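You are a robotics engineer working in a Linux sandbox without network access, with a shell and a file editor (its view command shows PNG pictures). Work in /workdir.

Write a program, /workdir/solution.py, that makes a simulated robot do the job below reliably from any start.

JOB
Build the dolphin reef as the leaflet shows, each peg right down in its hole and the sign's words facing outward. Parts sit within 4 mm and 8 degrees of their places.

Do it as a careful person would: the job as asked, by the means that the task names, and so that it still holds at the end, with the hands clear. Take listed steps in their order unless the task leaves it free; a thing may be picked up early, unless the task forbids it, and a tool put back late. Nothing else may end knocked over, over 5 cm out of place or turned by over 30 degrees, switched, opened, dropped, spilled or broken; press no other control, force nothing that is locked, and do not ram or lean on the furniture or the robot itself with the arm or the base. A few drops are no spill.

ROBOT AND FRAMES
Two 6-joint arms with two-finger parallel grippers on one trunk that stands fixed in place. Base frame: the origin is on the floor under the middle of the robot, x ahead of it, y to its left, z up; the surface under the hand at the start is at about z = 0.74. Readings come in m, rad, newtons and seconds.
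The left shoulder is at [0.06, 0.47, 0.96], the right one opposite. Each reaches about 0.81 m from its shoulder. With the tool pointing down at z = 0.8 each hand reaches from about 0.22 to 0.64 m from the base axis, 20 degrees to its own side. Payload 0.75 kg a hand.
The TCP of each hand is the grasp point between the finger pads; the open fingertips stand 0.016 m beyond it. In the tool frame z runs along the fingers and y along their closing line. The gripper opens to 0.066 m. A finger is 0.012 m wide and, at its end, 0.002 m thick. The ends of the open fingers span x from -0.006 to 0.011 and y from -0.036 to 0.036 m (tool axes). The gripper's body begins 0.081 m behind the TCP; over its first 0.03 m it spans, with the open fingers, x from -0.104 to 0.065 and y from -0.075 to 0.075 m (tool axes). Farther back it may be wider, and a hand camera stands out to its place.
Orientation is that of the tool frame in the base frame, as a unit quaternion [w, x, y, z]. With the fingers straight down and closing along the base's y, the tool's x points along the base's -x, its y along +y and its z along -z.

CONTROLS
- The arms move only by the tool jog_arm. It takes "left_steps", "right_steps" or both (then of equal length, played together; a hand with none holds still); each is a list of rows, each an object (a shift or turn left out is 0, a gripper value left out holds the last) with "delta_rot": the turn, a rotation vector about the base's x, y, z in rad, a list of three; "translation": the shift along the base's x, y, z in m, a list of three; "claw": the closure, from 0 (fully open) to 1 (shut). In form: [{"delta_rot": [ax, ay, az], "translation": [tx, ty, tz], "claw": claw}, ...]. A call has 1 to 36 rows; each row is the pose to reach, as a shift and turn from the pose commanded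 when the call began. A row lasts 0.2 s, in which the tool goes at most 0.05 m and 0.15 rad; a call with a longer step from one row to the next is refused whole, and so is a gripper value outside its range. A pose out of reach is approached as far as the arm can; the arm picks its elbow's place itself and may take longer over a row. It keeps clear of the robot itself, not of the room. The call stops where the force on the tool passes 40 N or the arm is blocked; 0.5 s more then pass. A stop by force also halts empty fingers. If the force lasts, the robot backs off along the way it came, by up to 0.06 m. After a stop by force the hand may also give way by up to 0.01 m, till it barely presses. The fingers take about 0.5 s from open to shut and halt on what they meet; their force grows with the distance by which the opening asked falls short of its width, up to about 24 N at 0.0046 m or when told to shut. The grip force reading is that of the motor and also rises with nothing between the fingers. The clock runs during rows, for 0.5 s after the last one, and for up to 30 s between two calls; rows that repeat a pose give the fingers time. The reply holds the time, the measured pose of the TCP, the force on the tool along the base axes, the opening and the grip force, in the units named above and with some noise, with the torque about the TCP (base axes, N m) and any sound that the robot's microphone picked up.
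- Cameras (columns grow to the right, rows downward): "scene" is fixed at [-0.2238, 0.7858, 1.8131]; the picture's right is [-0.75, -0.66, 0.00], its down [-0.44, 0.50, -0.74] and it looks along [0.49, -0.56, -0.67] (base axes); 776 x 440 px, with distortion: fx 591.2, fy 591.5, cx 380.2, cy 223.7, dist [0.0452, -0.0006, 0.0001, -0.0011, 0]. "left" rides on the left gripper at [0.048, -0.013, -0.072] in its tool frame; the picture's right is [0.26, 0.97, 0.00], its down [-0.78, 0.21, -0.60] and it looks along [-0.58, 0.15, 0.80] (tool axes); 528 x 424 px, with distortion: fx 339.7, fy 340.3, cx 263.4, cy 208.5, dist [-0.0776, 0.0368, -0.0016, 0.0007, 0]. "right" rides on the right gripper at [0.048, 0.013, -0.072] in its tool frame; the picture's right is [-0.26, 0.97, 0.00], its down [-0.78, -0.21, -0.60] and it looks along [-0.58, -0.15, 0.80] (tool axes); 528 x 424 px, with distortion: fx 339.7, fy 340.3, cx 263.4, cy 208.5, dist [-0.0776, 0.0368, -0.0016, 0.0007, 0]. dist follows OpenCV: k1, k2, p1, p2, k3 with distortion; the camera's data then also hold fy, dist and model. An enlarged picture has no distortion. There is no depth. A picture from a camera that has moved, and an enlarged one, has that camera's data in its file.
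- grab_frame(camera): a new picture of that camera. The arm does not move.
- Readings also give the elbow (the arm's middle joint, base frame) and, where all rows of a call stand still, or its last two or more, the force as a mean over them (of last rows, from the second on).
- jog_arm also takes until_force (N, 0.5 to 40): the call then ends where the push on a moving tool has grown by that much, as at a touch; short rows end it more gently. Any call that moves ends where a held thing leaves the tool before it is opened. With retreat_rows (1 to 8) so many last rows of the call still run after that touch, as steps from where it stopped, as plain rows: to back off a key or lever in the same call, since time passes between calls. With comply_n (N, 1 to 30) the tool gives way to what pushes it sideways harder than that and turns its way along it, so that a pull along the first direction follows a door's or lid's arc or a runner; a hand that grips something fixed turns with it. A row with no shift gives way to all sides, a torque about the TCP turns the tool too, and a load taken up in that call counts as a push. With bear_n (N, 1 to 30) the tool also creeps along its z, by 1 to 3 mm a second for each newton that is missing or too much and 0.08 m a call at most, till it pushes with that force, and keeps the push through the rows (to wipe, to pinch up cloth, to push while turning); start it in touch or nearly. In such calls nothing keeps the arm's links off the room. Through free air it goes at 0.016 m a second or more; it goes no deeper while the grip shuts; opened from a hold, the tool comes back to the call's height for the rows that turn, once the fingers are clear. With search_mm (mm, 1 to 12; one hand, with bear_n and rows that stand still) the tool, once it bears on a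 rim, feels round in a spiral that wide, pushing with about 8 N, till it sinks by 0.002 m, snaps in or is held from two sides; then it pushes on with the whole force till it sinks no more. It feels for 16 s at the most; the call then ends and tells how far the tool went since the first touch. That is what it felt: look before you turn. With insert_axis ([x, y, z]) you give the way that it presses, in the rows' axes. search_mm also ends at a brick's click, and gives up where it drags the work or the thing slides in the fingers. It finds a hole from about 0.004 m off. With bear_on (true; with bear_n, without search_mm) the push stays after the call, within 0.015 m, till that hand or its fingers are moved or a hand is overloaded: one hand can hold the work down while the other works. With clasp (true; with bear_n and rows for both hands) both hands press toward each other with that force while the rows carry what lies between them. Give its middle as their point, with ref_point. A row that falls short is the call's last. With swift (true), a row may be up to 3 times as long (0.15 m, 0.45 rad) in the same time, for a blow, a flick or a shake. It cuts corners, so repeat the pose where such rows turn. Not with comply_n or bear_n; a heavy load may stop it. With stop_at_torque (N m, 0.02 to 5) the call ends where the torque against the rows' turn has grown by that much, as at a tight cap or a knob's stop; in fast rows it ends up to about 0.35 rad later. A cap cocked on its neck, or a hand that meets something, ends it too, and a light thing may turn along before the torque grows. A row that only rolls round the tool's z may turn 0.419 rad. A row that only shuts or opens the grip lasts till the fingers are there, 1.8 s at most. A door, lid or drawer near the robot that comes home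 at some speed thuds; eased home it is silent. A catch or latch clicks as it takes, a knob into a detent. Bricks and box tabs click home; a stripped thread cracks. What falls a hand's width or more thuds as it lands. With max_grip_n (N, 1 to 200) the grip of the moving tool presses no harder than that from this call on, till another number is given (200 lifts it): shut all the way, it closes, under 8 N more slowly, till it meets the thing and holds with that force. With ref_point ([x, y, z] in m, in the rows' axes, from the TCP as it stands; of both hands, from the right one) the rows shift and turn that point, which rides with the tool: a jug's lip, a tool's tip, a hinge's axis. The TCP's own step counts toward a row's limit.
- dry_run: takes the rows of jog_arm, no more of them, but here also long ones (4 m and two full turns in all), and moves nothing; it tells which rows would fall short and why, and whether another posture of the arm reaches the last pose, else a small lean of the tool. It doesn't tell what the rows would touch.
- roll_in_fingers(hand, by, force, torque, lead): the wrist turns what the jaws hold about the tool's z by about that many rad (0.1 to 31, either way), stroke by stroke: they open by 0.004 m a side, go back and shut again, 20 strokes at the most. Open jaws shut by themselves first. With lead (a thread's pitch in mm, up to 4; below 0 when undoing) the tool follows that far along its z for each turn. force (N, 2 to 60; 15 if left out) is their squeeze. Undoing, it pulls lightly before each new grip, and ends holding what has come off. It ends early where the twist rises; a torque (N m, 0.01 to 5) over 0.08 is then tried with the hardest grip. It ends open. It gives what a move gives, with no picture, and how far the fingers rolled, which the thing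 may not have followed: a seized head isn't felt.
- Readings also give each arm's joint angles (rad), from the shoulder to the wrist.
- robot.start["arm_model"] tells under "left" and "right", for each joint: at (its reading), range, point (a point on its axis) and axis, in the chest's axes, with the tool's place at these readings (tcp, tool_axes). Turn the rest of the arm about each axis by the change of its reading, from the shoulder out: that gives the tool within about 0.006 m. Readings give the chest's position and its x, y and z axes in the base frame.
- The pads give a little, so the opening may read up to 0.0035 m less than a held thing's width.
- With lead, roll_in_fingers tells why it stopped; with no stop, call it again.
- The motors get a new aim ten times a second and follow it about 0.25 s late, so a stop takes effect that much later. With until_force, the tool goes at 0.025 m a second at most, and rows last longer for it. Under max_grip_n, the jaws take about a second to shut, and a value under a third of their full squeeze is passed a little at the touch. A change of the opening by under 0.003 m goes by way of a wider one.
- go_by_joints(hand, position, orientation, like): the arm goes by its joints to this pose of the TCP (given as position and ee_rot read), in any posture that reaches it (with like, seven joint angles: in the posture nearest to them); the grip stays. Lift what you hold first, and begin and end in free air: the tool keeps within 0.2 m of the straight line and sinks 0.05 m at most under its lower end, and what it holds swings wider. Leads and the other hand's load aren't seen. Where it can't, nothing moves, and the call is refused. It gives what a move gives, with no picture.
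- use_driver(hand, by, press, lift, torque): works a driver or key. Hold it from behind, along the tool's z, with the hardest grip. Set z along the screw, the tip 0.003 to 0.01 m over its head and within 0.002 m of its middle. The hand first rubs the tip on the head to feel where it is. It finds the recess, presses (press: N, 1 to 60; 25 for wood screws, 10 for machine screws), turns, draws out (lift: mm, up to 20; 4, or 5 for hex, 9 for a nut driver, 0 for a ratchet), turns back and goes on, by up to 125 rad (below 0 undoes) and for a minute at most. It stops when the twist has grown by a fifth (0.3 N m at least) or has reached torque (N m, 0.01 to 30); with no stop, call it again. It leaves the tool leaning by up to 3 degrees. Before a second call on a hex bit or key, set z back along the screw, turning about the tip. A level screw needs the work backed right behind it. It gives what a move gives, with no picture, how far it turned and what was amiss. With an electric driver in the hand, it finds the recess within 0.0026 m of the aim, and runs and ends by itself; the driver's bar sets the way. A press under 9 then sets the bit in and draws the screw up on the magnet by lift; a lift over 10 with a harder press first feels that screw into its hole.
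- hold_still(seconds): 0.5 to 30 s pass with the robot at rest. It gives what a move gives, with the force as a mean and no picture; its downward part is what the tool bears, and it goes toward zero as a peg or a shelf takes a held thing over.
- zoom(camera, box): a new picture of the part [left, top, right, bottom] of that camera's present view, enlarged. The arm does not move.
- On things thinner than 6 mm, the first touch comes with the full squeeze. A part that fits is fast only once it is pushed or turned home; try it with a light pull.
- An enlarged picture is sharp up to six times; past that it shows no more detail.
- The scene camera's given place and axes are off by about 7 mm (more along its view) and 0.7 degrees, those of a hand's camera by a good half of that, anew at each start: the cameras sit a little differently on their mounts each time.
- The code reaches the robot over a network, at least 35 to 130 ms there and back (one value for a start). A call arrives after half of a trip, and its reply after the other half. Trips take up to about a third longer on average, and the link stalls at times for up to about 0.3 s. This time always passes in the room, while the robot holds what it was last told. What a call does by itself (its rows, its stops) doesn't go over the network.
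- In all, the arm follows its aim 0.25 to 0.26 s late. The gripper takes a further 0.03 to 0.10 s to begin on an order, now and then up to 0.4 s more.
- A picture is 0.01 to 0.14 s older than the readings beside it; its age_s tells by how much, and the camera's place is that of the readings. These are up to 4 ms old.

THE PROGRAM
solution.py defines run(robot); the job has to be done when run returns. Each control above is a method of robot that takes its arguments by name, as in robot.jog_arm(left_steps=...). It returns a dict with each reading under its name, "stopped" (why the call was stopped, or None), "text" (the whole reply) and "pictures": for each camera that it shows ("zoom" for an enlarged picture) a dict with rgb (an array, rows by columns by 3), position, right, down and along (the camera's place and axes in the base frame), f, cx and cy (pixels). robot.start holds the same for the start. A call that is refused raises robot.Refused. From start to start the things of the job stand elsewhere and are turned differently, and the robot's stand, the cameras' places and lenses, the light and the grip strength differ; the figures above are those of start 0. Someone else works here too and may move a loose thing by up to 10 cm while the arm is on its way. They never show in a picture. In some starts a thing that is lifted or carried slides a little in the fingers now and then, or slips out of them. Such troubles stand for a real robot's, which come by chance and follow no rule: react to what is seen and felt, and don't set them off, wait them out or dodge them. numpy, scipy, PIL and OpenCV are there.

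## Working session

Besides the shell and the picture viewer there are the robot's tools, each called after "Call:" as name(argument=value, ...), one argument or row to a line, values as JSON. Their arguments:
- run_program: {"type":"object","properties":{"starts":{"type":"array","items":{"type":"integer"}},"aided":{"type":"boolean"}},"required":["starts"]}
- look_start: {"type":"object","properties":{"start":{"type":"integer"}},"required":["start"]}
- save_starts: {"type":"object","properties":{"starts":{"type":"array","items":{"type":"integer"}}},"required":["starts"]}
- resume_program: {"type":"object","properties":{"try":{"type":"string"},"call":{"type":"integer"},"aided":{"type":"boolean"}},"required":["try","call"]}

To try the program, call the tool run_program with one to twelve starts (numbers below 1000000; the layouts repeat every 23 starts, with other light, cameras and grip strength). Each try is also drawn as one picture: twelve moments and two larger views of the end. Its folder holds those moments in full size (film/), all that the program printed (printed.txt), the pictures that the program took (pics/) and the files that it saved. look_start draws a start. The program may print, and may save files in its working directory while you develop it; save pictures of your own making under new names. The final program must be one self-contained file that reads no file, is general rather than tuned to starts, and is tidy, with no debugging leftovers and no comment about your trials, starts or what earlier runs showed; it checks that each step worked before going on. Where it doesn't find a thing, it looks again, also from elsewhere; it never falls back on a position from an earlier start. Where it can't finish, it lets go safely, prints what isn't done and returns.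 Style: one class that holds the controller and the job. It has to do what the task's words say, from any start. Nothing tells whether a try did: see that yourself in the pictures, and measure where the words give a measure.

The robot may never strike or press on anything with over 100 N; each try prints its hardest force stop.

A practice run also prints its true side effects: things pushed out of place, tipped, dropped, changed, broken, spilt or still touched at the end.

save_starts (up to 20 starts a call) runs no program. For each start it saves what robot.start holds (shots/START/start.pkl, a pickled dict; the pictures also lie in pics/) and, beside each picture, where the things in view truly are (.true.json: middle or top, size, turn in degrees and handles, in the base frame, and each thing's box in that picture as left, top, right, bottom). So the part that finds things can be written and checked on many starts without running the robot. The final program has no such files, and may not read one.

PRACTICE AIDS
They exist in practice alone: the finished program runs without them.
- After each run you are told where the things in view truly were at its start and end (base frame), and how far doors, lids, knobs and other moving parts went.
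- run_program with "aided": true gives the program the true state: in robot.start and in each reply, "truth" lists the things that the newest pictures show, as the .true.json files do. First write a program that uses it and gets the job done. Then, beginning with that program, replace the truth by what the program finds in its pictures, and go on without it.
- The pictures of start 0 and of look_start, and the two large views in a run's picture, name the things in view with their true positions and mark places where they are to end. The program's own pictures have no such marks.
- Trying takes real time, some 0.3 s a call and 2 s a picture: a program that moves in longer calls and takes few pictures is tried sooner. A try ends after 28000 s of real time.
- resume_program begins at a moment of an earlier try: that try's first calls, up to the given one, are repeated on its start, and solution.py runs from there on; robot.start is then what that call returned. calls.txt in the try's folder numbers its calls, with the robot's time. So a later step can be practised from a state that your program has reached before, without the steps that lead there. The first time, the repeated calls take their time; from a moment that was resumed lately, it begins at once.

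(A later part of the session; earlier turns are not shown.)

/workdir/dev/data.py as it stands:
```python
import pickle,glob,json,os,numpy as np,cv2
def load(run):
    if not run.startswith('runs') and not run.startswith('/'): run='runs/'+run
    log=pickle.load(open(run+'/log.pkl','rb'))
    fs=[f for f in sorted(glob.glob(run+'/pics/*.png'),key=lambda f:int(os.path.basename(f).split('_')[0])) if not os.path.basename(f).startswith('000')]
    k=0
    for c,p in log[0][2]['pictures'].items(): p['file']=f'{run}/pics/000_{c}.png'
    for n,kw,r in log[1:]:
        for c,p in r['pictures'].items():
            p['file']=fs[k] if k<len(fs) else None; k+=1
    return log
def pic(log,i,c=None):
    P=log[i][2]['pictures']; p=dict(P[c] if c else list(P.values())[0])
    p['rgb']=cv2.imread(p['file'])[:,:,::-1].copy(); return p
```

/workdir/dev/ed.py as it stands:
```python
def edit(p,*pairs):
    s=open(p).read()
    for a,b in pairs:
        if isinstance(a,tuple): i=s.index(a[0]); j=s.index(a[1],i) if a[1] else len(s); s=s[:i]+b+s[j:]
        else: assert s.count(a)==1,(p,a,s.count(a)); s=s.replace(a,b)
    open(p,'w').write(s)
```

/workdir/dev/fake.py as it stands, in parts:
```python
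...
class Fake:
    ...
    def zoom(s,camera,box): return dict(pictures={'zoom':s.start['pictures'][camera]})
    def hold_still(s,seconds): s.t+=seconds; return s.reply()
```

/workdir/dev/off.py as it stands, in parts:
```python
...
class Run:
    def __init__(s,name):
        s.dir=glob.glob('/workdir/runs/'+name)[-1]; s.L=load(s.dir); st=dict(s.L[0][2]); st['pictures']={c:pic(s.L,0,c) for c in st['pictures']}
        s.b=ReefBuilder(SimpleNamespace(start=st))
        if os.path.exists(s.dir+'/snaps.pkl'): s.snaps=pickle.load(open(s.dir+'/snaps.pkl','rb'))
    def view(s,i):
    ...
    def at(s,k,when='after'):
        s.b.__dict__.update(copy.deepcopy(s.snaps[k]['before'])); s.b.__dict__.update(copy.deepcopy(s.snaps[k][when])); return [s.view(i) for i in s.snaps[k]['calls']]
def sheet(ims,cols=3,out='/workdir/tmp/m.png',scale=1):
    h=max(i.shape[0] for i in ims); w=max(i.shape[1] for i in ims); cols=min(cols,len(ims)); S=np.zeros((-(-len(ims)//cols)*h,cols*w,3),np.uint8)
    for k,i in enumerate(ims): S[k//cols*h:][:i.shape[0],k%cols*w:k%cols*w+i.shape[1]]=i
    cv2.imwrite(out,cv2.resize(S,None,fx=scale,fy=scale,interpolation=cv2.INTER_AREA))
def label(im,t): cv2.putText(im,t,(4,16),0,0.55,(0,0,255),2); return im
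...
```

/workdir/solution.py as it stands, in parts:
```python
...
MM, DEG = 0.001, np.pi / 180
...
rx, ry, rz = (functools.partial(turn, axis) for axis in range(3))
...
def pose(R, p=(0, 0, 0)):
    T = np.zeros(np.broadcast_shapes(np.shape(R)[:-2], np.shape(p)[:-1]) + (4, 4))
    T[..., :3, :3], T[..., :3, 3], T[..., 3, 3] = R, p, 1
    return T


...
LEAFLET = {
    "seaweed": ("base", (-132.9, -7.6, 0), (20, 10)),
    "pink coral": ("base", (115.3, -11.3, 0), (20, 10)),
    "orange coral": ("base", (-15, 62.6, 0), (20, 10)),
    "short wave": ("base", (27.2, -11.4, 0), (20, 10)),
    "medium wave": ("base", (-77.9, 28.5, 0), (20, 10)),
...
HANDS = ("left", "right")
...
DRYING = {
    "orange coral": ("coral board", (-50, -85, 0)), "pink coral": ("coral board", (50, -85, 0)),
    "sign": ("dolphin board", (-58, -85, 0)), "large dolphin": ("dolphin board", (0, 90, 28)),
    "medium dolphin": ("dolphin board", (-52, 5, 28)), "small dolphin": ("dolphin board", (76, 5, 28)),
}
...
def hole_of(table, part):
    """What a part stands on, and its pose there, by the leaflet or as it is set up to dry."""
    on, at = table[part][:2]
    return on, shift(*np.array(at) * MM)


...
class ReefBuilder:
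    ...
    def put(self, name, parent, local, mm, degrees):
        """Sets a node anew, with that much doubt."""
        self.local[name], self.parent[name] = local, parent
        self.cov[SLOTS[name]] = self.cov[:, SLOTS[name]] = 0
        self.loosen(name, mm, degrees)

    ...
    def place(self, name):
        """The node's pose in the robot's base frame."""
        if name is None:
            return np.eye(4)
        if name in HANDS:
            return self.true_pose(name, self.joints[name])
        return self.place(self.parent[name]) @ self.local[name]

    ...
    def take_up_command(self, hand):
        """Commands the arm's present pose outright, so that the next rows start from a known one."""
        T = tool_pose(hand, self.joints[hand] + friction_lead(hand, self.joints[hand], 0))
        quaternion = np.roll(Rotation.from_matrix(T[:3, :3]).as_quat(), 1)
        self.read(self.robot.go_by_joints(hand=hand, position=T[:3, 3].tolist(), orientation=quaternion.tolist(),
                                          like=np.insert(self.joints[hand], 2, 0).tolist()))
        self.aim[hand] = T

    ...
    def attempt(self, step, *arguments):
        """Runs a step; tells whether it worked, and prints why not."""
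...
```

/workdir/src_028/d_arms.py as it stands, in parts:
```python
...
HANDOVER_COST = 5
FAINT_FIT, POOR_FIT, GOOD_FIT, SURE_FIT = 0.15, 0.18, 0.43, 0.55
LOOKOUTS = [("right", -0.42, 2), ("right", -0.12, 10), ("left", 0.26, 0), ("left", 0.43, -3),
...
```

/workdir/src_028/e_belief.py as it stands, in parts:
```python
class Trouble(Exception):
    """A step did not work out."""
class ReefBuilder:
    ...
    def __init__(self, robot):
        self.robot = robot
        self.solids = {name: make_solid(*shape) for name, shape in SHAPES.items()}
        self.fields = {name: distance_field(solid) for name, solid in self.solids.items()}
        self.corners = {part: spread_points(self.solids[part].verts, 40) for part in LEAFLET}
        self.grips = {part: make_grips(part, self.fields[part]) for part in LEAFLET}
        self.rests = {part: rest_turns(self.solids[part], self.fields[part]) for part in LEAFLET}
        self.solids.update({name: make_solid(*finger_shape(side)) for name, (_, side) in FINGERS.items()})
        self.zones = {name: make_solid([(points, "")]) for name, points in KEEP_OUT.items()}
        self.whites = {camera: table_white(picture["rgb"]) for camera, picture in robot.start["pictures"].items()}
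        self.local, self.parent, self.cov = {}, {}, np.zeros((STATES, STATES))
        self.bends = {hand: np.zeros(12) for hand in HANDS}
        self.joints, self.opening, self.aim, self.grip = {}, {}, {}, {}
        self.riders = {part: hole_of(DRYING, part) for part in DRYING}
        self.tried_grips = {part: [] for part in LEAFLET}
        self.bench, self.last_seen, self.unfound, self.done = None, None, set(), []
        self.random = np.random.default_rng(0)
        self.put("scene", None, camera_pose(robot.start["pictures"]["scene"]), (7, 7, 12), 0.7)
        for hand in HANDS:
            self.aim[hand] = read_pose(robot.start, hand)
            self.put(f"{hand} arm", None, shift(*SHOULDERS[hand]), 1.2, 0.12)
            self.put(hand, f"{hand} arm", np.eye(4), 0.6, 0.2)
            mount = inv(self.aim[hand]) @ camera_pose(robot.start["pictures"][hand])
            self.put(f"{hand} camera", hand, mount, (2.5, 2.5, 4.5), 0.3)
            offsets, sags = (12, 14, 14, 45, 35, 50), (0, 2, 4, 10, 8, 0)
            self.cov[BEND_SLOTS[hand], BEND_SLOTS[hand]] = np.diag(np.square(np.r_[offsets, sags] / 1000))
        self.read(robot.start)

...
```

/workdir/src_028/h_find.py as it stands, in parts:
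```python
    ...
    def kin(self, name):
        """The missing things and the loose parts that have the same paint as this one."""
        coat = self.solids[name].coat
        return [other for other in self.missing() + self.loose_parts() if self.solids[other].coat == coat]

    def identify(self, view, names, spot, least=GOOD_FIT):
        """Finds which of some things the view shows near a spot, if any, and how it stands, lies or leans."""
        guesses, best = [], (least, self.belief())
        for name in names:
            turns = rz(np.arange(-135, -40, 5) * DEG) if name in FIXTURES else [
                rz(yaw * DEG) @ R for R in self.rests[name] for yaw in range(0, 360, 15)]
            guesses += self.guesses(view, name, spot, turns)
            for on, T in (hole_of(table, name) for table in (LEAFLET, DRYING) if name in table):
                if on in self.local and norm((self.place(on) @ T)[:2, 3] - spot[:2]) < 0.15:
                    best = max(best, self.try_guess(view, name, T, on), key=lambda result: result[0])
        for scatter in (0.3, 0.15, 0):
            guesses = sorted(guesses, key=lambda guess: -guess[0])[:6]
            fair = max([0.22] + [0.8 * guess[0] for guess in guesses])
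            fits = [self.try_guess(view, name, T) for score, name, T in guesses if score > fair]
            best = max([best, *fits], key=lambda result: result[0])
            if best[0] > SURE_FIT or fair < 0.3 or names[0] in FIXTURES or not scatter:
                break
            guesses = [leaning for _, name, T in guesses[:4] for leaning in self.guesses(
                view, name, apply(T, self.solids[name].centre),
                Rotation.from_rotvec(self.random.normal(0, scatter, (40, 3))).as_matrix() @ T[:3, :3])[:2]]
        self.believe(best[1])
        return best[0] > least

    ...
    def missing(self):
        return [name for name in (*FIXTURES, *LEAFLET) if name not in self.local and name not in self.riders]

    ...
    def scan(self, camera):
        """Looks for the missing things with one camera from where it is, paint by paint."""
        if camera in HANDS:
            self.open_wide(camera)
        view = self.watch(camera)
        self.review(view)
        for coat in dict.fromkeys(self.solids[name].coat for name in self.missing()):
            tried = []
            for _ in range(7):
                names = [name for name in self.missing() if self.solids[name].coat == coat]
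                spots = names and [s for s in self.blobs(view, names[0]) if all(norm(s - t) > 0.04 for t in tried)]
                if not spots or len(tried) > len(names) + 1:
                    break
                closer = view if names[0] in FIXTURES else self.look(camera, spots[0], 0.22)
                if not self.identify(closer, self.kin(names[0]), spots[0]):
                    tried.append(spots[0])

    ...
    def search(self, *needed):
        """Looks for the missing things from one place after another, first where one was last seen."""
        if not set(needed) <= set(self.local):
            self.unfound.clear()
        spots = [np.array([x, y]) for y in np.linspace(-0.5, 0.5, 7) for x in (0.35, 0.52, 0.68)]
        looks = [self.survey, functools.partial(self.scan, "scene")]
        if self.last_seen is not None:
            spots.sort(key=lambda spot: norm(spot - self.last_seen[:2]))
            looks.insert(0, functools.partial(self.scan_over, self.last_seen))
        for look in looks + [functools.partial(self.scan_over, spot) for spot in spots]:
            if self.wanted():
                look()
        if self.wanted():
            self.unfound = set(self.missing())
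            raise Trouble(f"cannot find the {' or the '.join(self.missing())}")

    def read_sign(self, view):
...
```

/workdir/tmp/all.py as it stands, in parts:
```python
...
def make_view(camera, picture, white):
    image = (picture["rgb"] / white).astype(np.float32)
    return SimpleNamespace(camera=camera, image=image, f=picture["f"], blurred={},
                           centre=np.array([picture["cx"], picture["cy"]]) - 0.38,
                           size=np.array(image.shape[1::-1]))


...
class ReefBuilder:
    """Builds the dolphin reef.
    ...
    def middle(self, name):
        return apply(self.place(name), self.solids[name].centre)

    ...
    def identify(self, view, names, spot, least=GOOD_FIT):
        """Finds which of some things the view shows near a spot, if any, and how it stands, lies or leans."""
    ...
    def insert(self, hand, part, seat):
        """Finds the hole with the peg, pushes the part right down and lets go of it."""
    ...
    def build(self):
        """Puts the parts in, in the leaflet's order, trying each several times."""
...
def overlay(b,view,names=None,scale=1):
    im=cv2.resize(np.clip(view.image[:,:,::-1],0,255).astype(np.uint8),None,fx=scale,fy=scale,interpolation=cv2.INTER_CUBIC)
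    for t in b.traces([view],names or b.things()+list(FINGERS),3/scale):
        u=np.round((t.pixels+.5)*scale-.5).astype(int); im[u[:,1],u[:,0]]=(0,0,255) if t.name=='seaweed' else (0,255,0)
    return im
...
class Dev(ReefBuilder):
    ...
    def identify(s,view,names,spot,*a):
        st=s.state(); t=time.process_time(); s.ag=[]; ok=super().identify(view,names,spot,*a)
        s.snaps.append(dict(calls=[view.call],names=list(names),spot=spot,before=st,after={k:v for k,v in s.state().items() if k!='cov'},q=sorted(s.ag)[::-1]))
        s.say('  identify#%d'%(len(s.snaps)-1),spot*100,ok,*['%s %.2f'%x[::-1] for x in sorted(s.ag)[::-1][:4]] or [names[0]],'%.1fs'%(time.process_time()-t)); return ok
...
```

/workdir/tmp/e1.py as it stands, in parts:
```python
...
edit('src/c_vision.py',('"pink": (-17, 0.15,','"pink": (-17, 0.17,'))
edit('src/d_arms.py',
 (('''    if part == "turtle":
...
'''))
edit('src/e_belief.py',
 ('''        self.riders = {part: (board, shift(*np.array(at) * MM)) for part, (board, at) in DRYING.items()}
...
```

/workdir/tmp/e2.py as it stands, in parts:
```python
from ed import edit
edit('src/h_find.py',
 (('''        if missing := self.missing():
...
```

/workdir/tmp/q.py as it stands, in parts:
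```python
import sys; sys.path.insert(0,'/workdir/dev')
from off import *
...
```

View /workdir/tmp/m.png

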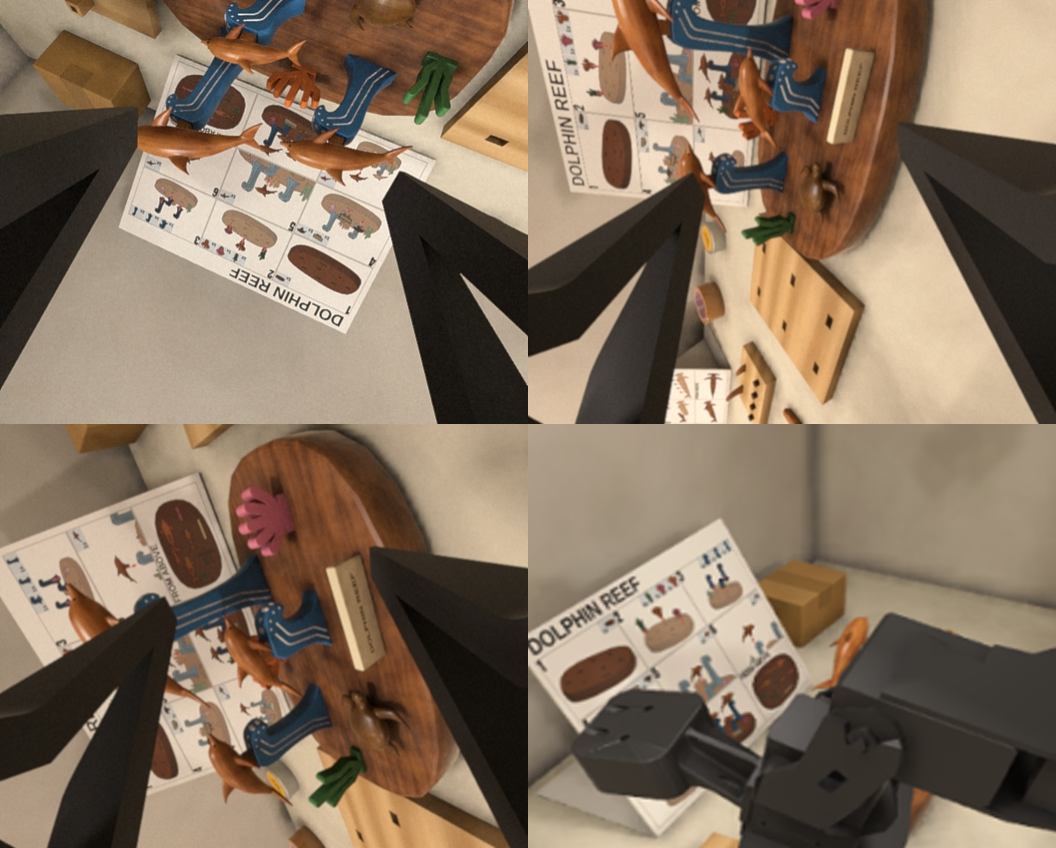

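View /workdir/tmp/ends.png

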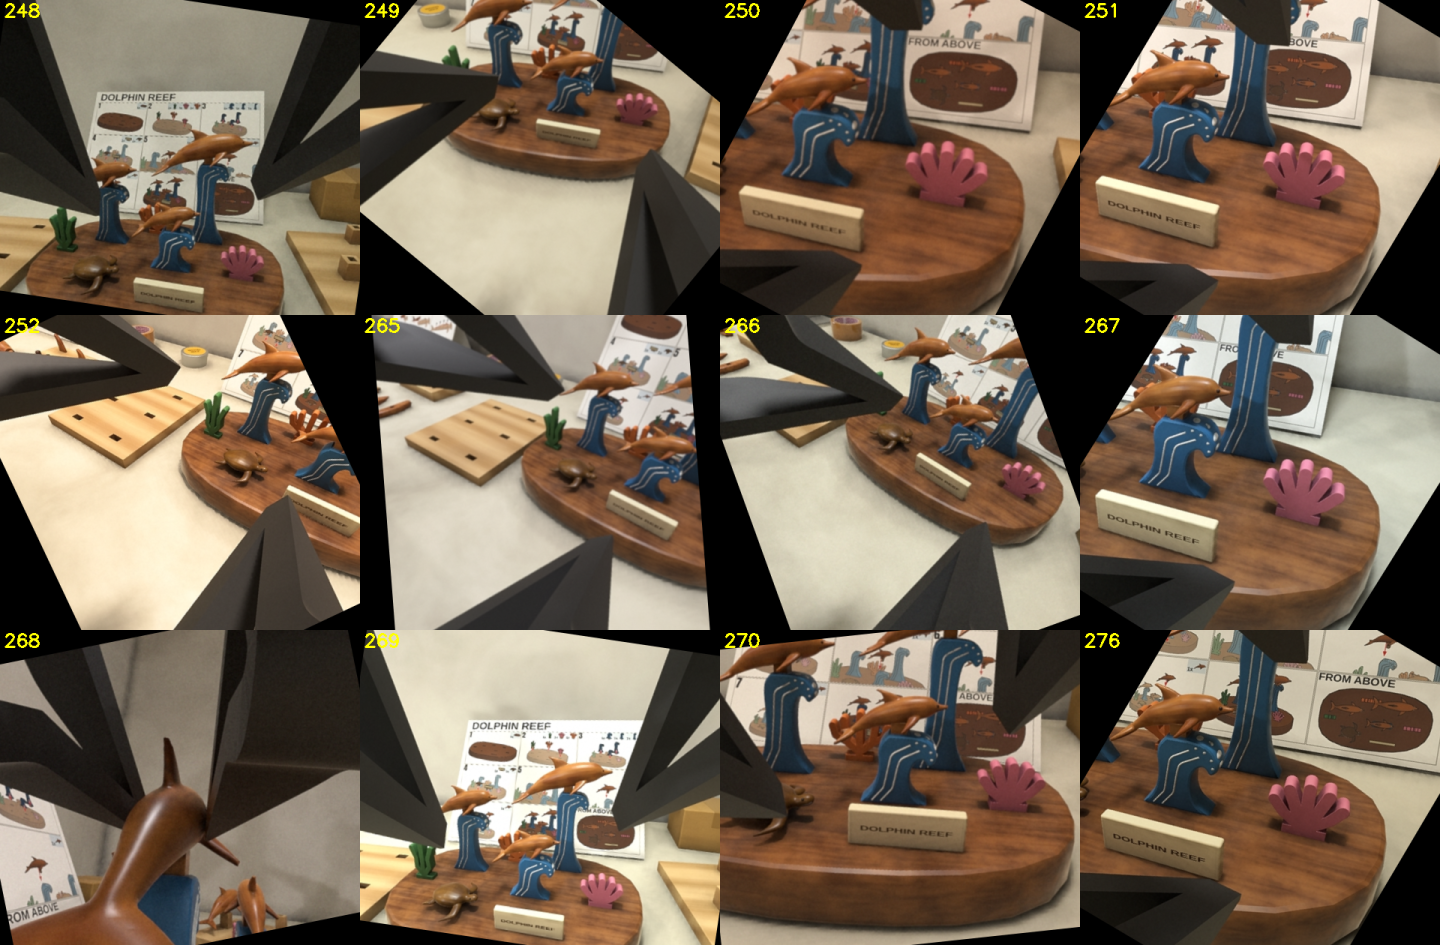

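View /workdir/runs/028_start268/film.png

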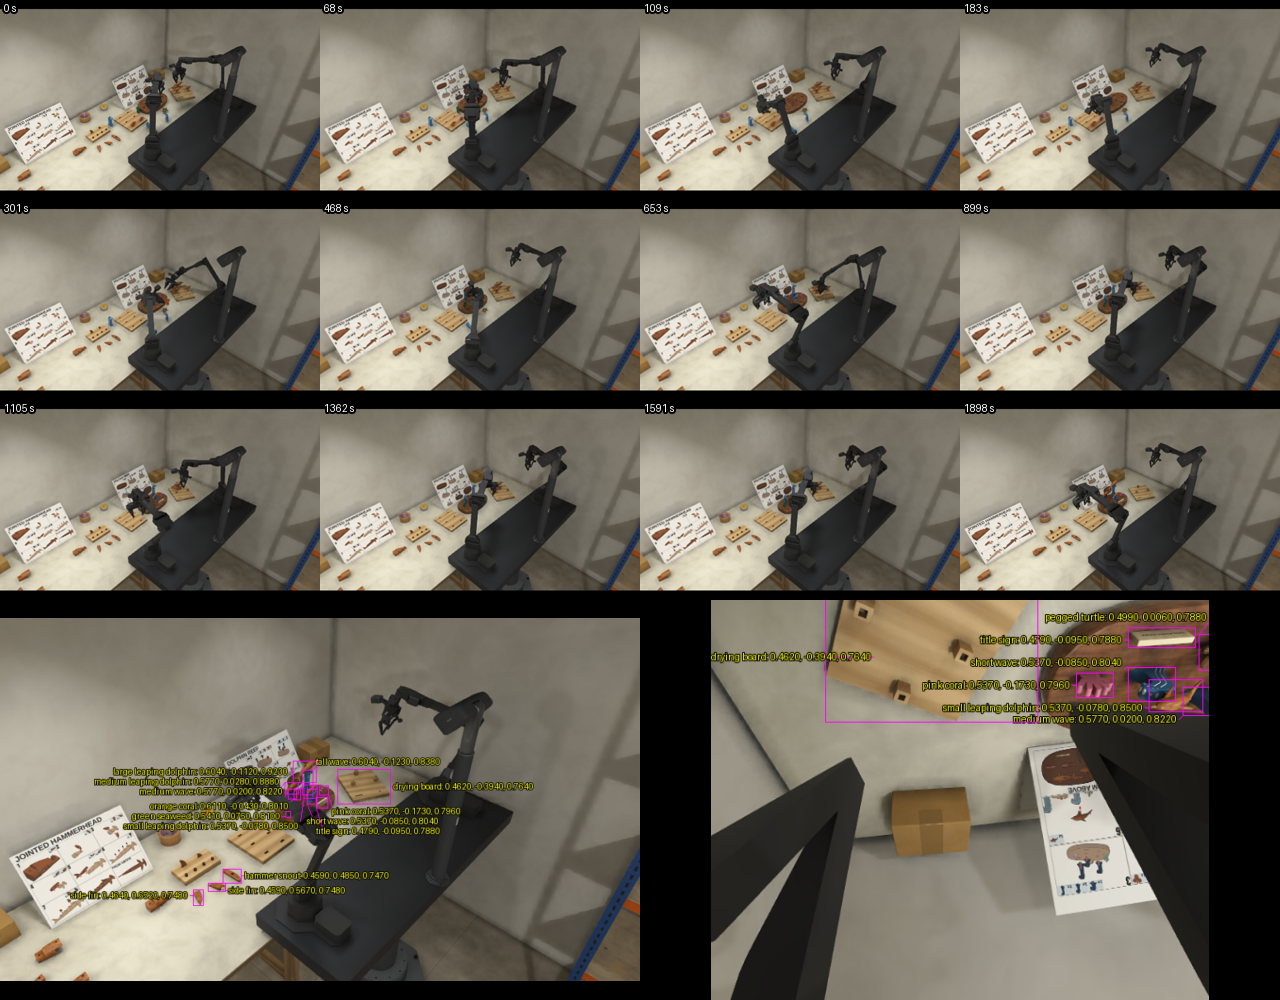

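```bash
cd /workdir && grep -n -E "go_by_joints" runs/028_start268/calls.txt | head; cat > tmp/v.py <<'E'
import cv2,glob,numpy as np,re,os
d='runs/028_start268'
calls=[l.split() for l in open(d+'/calls.txt') if l[0].isdigit()]
k=[int(c[0]) for c in calls if 'go_by_joints' in c][2]
nz=sum(1 for c in calls if int(c[0])<k and 'zoom' in c)
Z=sorted(glob.glob(d+'/pics/*zoom.png'),key=lambda f:int(os.path.basename(f).split('_')[0]))
print(k,nz,len(Z),sum('zoom' in c for c in calls),Z[nz])
ims=[cv2.resize(cv2.imread(f),(396,318)) for f in Z[nz:nz+5]+Z[-1:]]
cv2.imwrite('tmp/m.png',np.vstack([np.hstack(ims[:3]),np.hstack(ims[3:])]))
E
./py tmp/v.py
```

```text
1:1 10.3 s go_by_joints
2:2 11.1 s go_by_joints
429:429 814.1 s go_by_joints
430:430 814.9 s go_by_joints
564:564 1049.9 s go_by_joints
565:565 1050.7 s go_by_joints
699:699 1282.7 s go_by_joints
700:700 1283.5 s go_by_joints
833:833 1512.6 s go_by_joints
834:834 1513.4 s go_by_joints
429 163 540 540 runs/028_start268/pics/482_zoom.png
```

View /workdir/tmp/m.png

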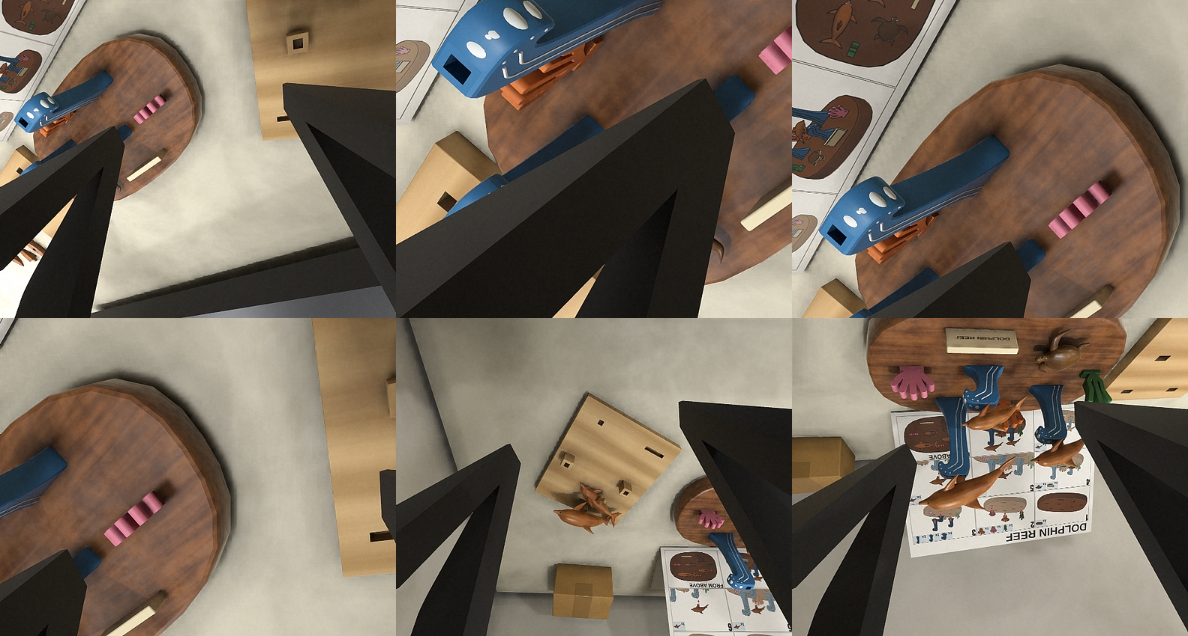

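```bash
cd /workdir && cp solution.py tmp/final_028.py && cat > dev/r268.py <<'E'
def main(b):
    for h in HANDS: b.take_up_command(h)
    b.riders={}
    for n,(x,y,z,a) in {'base':(.548,-.058,.782,-90),'coral board':(.534,.257,.76,-88),'dolphin board':(.462,-.392,.76,-118)}.items():
        b.put(n,None,pose(rz(a*DEG),(x,y,z)),(2,2,0.05),(0.02,0.02,1))
    for p in list(LEAFLET)[:9]: b.put(p,*hole_of(LEAFLET,p),0.3,0.5); b.done.append(p)
    b.put('large dolphin',*hole_of(DRYING,'large dolphin'),0.5,1); b.bench=b.place('base')
    b.attempt(b.search,'medium dolphin')
E
./mk r268
```

```text
2195 solution.py
```

Call:
resume_program(
  try="028_start268",
  call=428,
  aided=true,
)

```text
start 268: the program crashed; ended at 813 s after 0 calls; force stops 0; side effects: none; picture: runs/029_start268/film.png
truly, at the start (base frame, m): orange coral middle [0.447, 0.304, 0.779], turned -88.0 degrees; pink coral middle [0.451, 0.204, 0.774], turned -88.0 degrees; green seaweed middle [0.563, 0.134, 0.781], turned -162.0 degrees; tall wave middle [0.316, 0.215, 0.762], turned 173.0 degrees; medium wave middle [0.607, 0.422, 0.792], turned -171.0 degrees; short wave middle [0.294, 0.034, 0.775], turned -26.0 degrees; pegged turtle middle [0.388, -0.046, 0.759], turned -81.0 degrees; title sign middle [0.41, -0.3, 0.766], turned -117.0 degrees; large leaping dolphin middle [0.544, -0.423, 0.804], turned -117.0 degrees; medium leaping dolphin middle [0.491, -0.34, 0.802], turned -117.0 degrees; small leaping dolphin middle [0.431, -0.455, 0.798], turned -117.0 degrees; drying board middle [0.459, -0.391, 0.764], turned -117.0 degrees; reef base middle [0.548, -0.058, 0.761], turned -90.0 degrees; drying board middle [0.534, 0.257, 0.75], turned -88.0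 degrees
truly, at the end (base frame, m): orange coral middle [0.611, -0.043, 0.801], turned -90.0 degrees; pink coral middle [0.537, -0.173, 0.796], turned -90.0 degrees; green seaweed middle [0.541, 0.075, 0.81], turned 90.0 degrees; tall wave middle [0.604, -0.123, 0.838], turned -90.0 degrees; medium wave middle [0.577, 0.02, 0.822], turned -90.0 degrees; short wave middle [0.537, -0.085, 0.804], turned -90.0 degrees; pegged turtle middle [0.499, 0.006, 0.788], turned -90.0 degrees; title sign middle [0.479, -0.095, 0.788], turned -90.0 degrees; large leaping dolphin middle [0.545, -0.423, 0.804], turned -118.0 degrees; medium leaping dolphin middle [0.527, -0.4, 0.776], turned -151.0 degrees; small leaping dolphin middle [0.537, -0.078, 0.85], turned -91.0 degrees; drying board middle [0.461, -0.39, 0.764], turned -118.0 degrees; reef base middle [0.548, -0.058, 0.761], turned -90.0 degrees; small taped parcel middle [0.839, -0.425, 0.785], turned -94.0 degrees; leaflet middle [0.784, -0.016, 0.873], turned -88.0 degrees; hammer snout middle [0.459, 0.485, 0.747], turned -84.0 degrees
Traceback (most recent call last):
  File "solution.py", line 2185, in run
    b=Dev(robot)
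  File "solution.py", line 2103, in __init__
    s.t0=time.time(); s.out=open('dev.txt','w'); s.snaps=[]; s.brief=[]; super().__init__(Tap(robot))
                                                                         ~~~~~~~~~~~~~~~~^^^^^^^^^^^^
  File "solution.py", line 928, in __init__
    self.put("scene", None, camera_pose(robot.start["pictures"]["scene"]), (7, 7, 12), 0.7)
                                        ~~~~~~~~~~~~~~~~~~~~~~~^^^^^^^^^
KeyError: 'scene'
```

Call:
resume_program(
  try="028_start268",
  call=427,
  aided=true,
)

```text
start 268: the program crashed; ended at 811 s after 0 calls; force stops 0; side effects: none; picture: runs/030_start268/film.png
truly, at the start (base frame, m): orange coral middle [0.447, 0.304, 0.779], turned -88.0 degrees; pink coral middle [0.451, 0.204, 0.774], turned -88.0 degrees; green seaweed middle [0.563, 0.134, 0.781], turned -162.0 degrees; tall wave middle [0.316, 0.215, 0.762], turned 173.0 degrees; medium wave middle [0.607, 0.422, 0.792], turned -171.0 degrees; short wave middle [0.294, 0.034, 0.775], turned -26.0 degrees; pegged turtle middle [0.388, -0.046, 0.759], turned -81.0 degrees; title sign middle [0.41, -0.3, 0.766], turned -117.0 degrees; large leaping dolphin middle [0.544, -0.423, 0.804], turned -117.0 degrees; medium leaping dolphin middle [0.491, -0.34, 0.802], turned -117.0 degrees; small leaping dolphin middle [0.431, -0.455, 0.798], turned -117.0 degrees; drying board middle [0.459, -0.391, 0.764], turned -117.0 degrees; reef base middle [0.548, -0.058, 0.761], turned -90.0 degrees; drying board middle [0.534, 0.257, 0.75], turned -88.0 degrees
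truly, at the end (base frame, m): orange coral middle [0.611, -0.043, 0.801], turned -90.0 degrees; pink coral middle [0.537, -0.173, 0.796], turned -90.0 degrees; green seaweed middle [0.541, 0.075, 0.81], turned 90.0 degrees; tall wave middle [0.604, -0.123, 0.838], turned -90.0 degrees; medium wave middle [0.577, 0.02, 0.822], turned -90.0 degrees; short wave middle [0.537, -0.085, 0.804], turned -90.0 degrees; pegged turtle middle [0.499, 0.006, 0.788], turned -90.0 degrees; title sign middle [0.479, -0.095, 0.788], turned -90.0 degrees; large leaping dolphin middle [0.545, -0.423, 0.804], turned -118.0 degrees; medium leaping dolphin middle [0.527, -0.4, 0.776], turned -151.0 degrees; small leaping dolphin middle [0.537, -0.078, 0.85], turned -91.0 degrees; drying board middle [0.461, -0.39, 0.764], turned -118.0 degrees; reef base middle [0.548, -0.058, 0.761], turned -90.0 degrees; small taped parcel middle [0.839, -0.425, 0.785], turned -94.0 degrees; leaflet middle [0.784, -0.016, 0.873], turned -88.0 degrees; hammer snout middle [0.459, 0.485, 0.747], turned -84.0 degrees
Traceback (most recent call last):
  File "solution.py", line 2185, in run
    b=Dev(robot)
  File "solution.py", line 2103, in __init__
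    s.t0=time.time(); s.out=open('dev.txt','w'); s.snaps=[]; s.brief=[]; super().__init__(Tap(robot))
                                                                         ~~~~~~~~~~~~~~~~^^^^^^^^^^^^
  File "solution.py", line 928, in __init__
    self.put("scene", None, camera_pose(robot.start["pictures"]["scene"]), (7, 7, 12), 0.7)
                                        ~~~~~~~~~~~~~~~~~~~~~~~^^^^^^^^^
KeyError: 'scene'
```

```bash
cd /workdir && cat >> dev/r268.py <<'E'
_run=run
def run(robot):
    st=robot.hold_still(seconds=1.5); st['pictures']={c:robot.grab_frame(camera=c)['pictures'][c] for c in ('scene',*HANDS)}
    robot.start=st; _run(robot)
E
./mk r268
```

```text
2199 solution.py
```

Call:
resume_program(
  try="028_start268",
  call=428,
  aided=true,
)

```text
start 268: the program ran to its end; ended at 1067 s after 140 calls; force stops 0; side effects: none; picture: runs/031_start268/film.png
truly, at the start (base frame, m): orange coral middle [0.447, 0.304, 0.779], turned -88.0 degrees; pink coral middle [0.451, 0.204, 0.774], turned -88.0 degrees; green seaweed middle [0.563, 0.134, 0.781], turned -162.0 degrees; tall wave middle [0.316, 0.215, 0.762], turned 173.0 degrees; medium wave middle [0.607, 0.422, 0.792], turned -171.0 degrees; short wave middle [0.294, 0.034, 0.775], turned -26.0 degrees; pegged turtle middle [0.388, -0.046, 0.759], turned -81.0 degrees; title sign middle [0.41, -0.3, 0.766], turned -117.0 degrees; large leaping dolphin middle [0.544, -0.423, 0.804], turned -117.0 degrees; medium leaping dolphin middle [0.491, -0.34, 0.802], turned -117.0 degrees; small leaping dolphin middle [0.431, -0.455, 0.798], turned -117.0 degrees; drying board middle [0.459, -0.391, 0.764], turned -117.0 degrees; reef base middle [0.548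, -0.058, 0.761], turned -90.0 degrees; drying board middle [0.534, 0.257, 0.75], turned -88.0 degrees
truly, at the end (base frame, m): orange coral middle [0.611, -0.043, 0.801], turned -90.0 degrees; pink coral middle [0.537, -0.173, 0.796], turned -90.0 degrees; green seaweed middle [0.541, 0.075, 0.81], turned 90.0 degrees; tall wave middle [0.604, -0.123, 0.838], turned -90.0 degrees; medium wave middle [0.577, 0.02, 0.822], turned -90.0 degrees; short wave middle [0.537, -0.085, 0.804], turned -90.0 degrees; pegged turtle middle [0.499, 0.006, 0.788], turned -90.0 degrees; title sign middle [0.479, -0.095, 0.788], turned -90.0 degrees; large leaping dolphin middle [0.545, -0.423, 0.804], turned -118.0 degrees; medium leaping dolphin middle [0.527, -0.4, 0.776], turned -151.0 degrees; small leaping dolphin middle [0.537, -0.078, 0.85], turned -91.0 degrees; hinge pin middle [0.578, 0.494, 0.761], turned -90.0 degrees; small back fin middle [0.632, 0.52, 0.772], turned -90.0 degrees; hinge pin middle [0.578, 0.538, 0.761], turned -90.0 degrees; large back fin middle [0.632, 0.6, 0.782], turned -90.0 degrees; hinge pin middle [0.578, 0.582, 0.761], turned -90.0 degrees
[136] Trouble: cannot find the medium dolphin.

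real 389 s, cpu 157 s
```

```bash
cd /workdir && ./mk && md5sum solution.py && grep -c identify runs/031_start268/dev.txt; grep identify runs/031_start268/dev.txt | grep -E "\[ ?(4[6-9]|5[0-9])\.[0-9]? +-(3[3-9]|4[0-7])" | sed -E 's/ +/ /g; s/medium dolphin/md/g' | cut -c1-120 | head -24
```

```text
2079 solution.py
d7bf66ad18d71eade596801b9ebe38a0  solution.py
74
[8 834s] identify#3 [ 53.2 -45.6 76. ] False md 0.11 md 0.11 md 0.11 md 0.11 3.3s
[9 834s] identify#4 [ 56. -40. 76.] False md 0.21 md 0.19 md 0.19 md 0.16 3.1s
[12 847s] identify#7 [ 53.2 -41.2 76. ] False md 0.16 md 0.15 md 0.15 md 0.15 1.3s
[28 872s] identify#23 [ 52. -41.6 76. ] False md 0.43 md 0.42 md 0.41 md 0.41 3.6s
[37 894s] identify#32 [ 52. -41.6 76. ] False md 0.39 md 0.33 md 0.28 md 0.26 2.8s
[38 894s] identify#33 [ 53.6 -47.6 76. ] False md 0.21 md 0.21 md 0.19 md 0.19 3.5s
[39 894s] identify#34 [ 57.2 -38. 76. ] False md 0.15 md 0.12 md 0.12 md 0.11 2.6s
[46 911s] identify#42 [ 52.8 -42.4 76. ] False md 0.43 md 0.39 md 0.16 md 0.15 2.7s
[48 911s] identify#44 [ 57.2 -38. 76. ] False md 0.23 md 0.21 md 0.18 md 0.15 2.8s
[51 923s] identify#47 [ 52.8 -40.4 76. ] False md 0.28 md 0.26 md 0.16 md 0.15 3.2s
[52 923s] identify#48 [ 52.8 -47.2 76. ] False md 0.13 md 0.12 md 0.12 md 0.11 1.8s
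[53 923s] identify#49 [ 55.6 -34.8 76. ] False md 0.27 md 0.26 md 0.26 md 0.26 2.8s
[63 942s] identify#59 [ 48.8 -34.8 76. ] False md 0.02 md 0.02 0.7s
```

```bash
cd /workdir && echo "other spots, this replay:"; grep identify runs/031_start268/dev.txt | grep -v -E "\[ ?(5[0-4])\.[0-9]? +-(4[0-2])" | grep -o -E "False medium dolphin [0-9.]+" | awk '{print $4}' | sort -r | head -8 | tr '\n' ' '; cat > tmp/v.py <<'E'
from off import *
R=Run('031_start268') if 0 else None
import data
R=Run.__new__(Run); R.dir='/workdir/runs/031_start268'; R.snaps=pickle.load(open(R.dir+'/snaps.pkl','rb')); L=pickle.load(open(R.dir+'/log.pkl','rb'))
F=sorted(glob.glob(R.dir+'/pics/*zoom.png'),key=lambda f:int(os.path.basename(f).split('_')[0])); zi=[i for i,l in enumerate(L) if l[0]=='zoom']; F=F[-len(zi):]
st=dict(L[0][2]); st['pictures']={c:dict(p,rgb=cv2.imread(sorted(glob.glob(R.dir+'/pics/*%s.png'%c))[-1])[:,:,::-1]) for c,p in st['pictures'].items()}
b=R.b=ReefBuilder(SimpleNamespace(start=st)); b.riders={}
R.view=lambda i:make_view(L[i][1]['camera']+' camera'*(L[i][1]['camera']!='scene'),dict(L[i][2]['pictures']['zoom'],rgb=cv2.imread(F[zi.index(i)])[:,:,::-1]),b.whites[L[i][1]['camera']])
ims=[]
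for k in (23,32,42,47):
    v,=R.at(k,'before'); ok=b.identify(v,['medium dolphin'],R.snaps[k]['spot'],0.35)
    if ok: T=b.place('medium dolphin'); print(k,b.middle('medium dolphin')*1000,np.arctan2(T[1,0],T[0,0])//DEG)
    else: print(k,'none')
    ims.append(label(overlay(b,v,['medium dolphin' if ok else 'large dolphin']),str(k)))
sheet(ims[:3],3,scale=0.8)
E
echo; cp tmp/v.py dev/v268.py; ./py dev/v268.py
```

```text
other spots, this replay:
0.36 0.31 0.27 0.26 0.25 0.25 0.25 0.24 
23 [ 526.5 -400.5  777.2] -151.0
32 [ 524.3 -402.1  779.3] -152.0
42 [ 527.5 -401.2  776.3] -151.0
47 none
```

View /workdir/tmp/m.png

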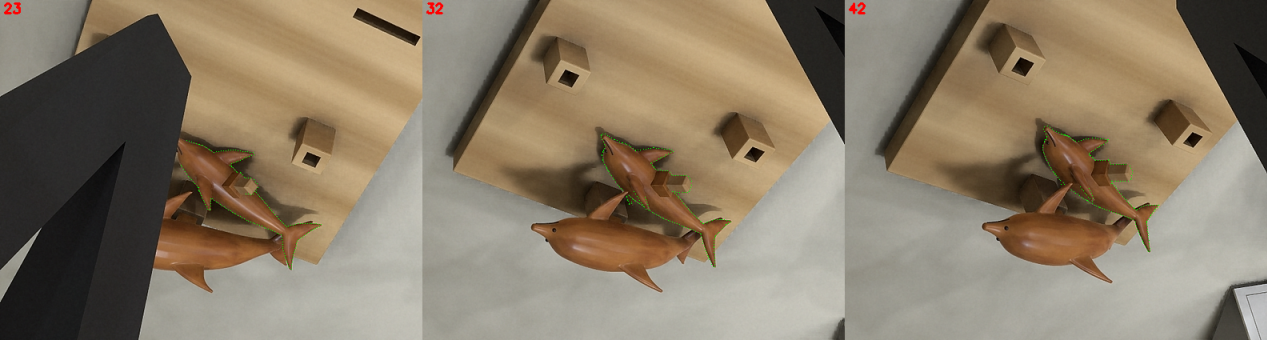

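```bash
cd /workdir && cat > tmp/e.py <<'E'
import sys; sys.path.insert(0,'/workdir/dev')
from ed import edit
edit('src/d_arms.py',("FAINT_FIT, POOR_FIT, GOOD_FIT, SURE_FIT = 0.15, 0.18, 0.43, 0.55","FAINT_FIT, POOR_FIT, FAIR_FIT, GOOD_FIT, SURE_FIT = 0.15, 0.18, 0.37, 0.43, 0.55"))
edit('src/e_belief.py',("        self.bench, self.last_seen, self.unfound, self.done = None, None, set(), []\n",
 "        self.bench, self.done = None, []\n        self.last_seen, self.unfound, self.least_fit = None, set(), GOOD_FIT\n"))
edit('src/h_find.py',
 ("def identify(self, view, names, spot, least=GOOD_FIT):","def identify(self, view, names, spot, least):"),
 ("self.identify(closer, self.kin(names[0]), spots[0]):","self.identify(closer, self.kin(names[0]), spots[0], self.least_fit):"),
 ('''        """Looks for the missing things from one place after another, first where one was last seen."""
''','''        """Looks for the missing things from one place after another, first where one was last seen.

        After a search in vain a weaker fit will do, since a part may lie on wood of nearly its own colour.
        """
'''),
 ('''            self.unfound = set(self.missing())
            raise Trouble(f"cannot find the {' or the '.join(self.missing())}")
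''','''            self.unfound, self.least_fit = set(self.missing()), max(self.least_fit - 0.03, FAIR_FIT)
            raise Trouble(f"cannot find the {' or the '.join(self.missing())}")
        self.least_fit = GOOD_FIT
'''))
edit('dev/r268.py',("    b.attempt(b.search,'medium dolphin')\n","    b.prepare=lambda:None; b.build()\n"))
E
./py tmp/e.py && grep -n "self.identify(" src/*.py | cut -c1-140 && ./mk r268
```

```text
src/h_find.py:162:                if not self.identify(closer, self.kin(names[0]), spots[0], self.least_fit):
src/h_find.py:233:            if self.identify(view, self.kin(part), spot, max(fit + 0.05, GOOD_FIT)):
2204 solution.py
```

Call:
resume_program(
  try="028_start268",
  call=428,
)

```text
start 268: the program ran to its end; ended at 1306 s after 266 calls; force stops 0; side effects: none; picture: runs/032_start268/film.png
truly, at the start (base frame, m): orange coral middle [0.447, 0.304, 0.779], turned -88.0 degrees; pink coral middle [0.451, 0.204, 0.774], turned -88.0 degrees; green seaweed middle [0.563, 0.134, 0.781], turned -162.0 degrees; tall wave middle [0.316, 0.215, 0.762], turned 173.0 degrees; medium wave middle [0.607, 0.422, 0.792], turned -171.0 degrees; short wave middle [0.294, 0.034, 0.775], turned -26.0 degrees; pegged turtle middle [0.388, -0.046, 0.759], turned -81.0 degrees; title sign middle [0.41, -0.3, 0.766], turned -117.0 degrees; large leaping dolphin middle [0.544, -0.423, 0.804], turned -117.0 degrees; medium leaping dolphin middle [0.491, -0.34, 0.802], turned -117.0 degrees; small leaping dolphin middle [0.431, -0.455, 0.798], turned -117.0 degrees; drying board middle [0.459, -0.391, 0.764], turned -117.0 degrees; reef base middle [0.548, -0.058, 0.761], turned -90.0 degrees; drying board middle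 [0.534, 0.257, 0.75], turned -88.0 degrees
truly, at the end (base frame, m): orange coral middle [0.611, -0.043, 0.801], turned -90.0 degrees; pink coral middle [0.537, -0.173, 0.796], turned -90.0 degrees; green seaweed middle [0.541, 0.075, 0.81], turned 90.0 degrees; tall wave middle [0.604, -0.123, 0.838], turned -90.0 degrees; medium wave middle [0.577, 0.02, 0.822], turned -90.0 degrees; short wave middle [0.537, -0.085, 0.804], turned -90.0 degrees; pegged turtle middle [0.499, 0.006, 0.788], turned -90.0 degrees; title sign middle [0.479, -0.095, 0.788], turned -90.0 degrees; large leaping dolphin middle [0.604, -0.112, 0.923], turned -90.0 degrees; medium leaping dolphin middle [0.577, 0.028, 0.888], turned -90.0 degrees; small leaping dolphin middle [0.537, -0.078, 0.85], turned -91.0 degrees; drying board middle [0.463, -0.393, 0.764], turned -118.0 degrees; hammer snout middle [0.459, 0.485, 0.747], turned -84.0 degrees; side fin middle [0.459, 0.567, 0.748], turned -90.0 degrees; hinge pin middle [0.578, 0.494, 0.761], turned -90.0 degrees; hinge pin middle [0.578, 0.538, 0.761], turned -90.0 degrees
[136] Trouble: cannot find the medium dolphin.
The dolphin reef is built.
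meddol 8 rl p1 118s | lardol 1 r p1 54s
real 705 s, cpu 201 s
```

```bash
cd /workdir && ./mk && ./py dev/lint.py; awk 'length>120' solution.py; md5sum solution.py; cp -r src src_033
```

```text
2084 solution.py
nodoc __init__
27e2230f1862c601ab86049d447e250b  solution.py
```

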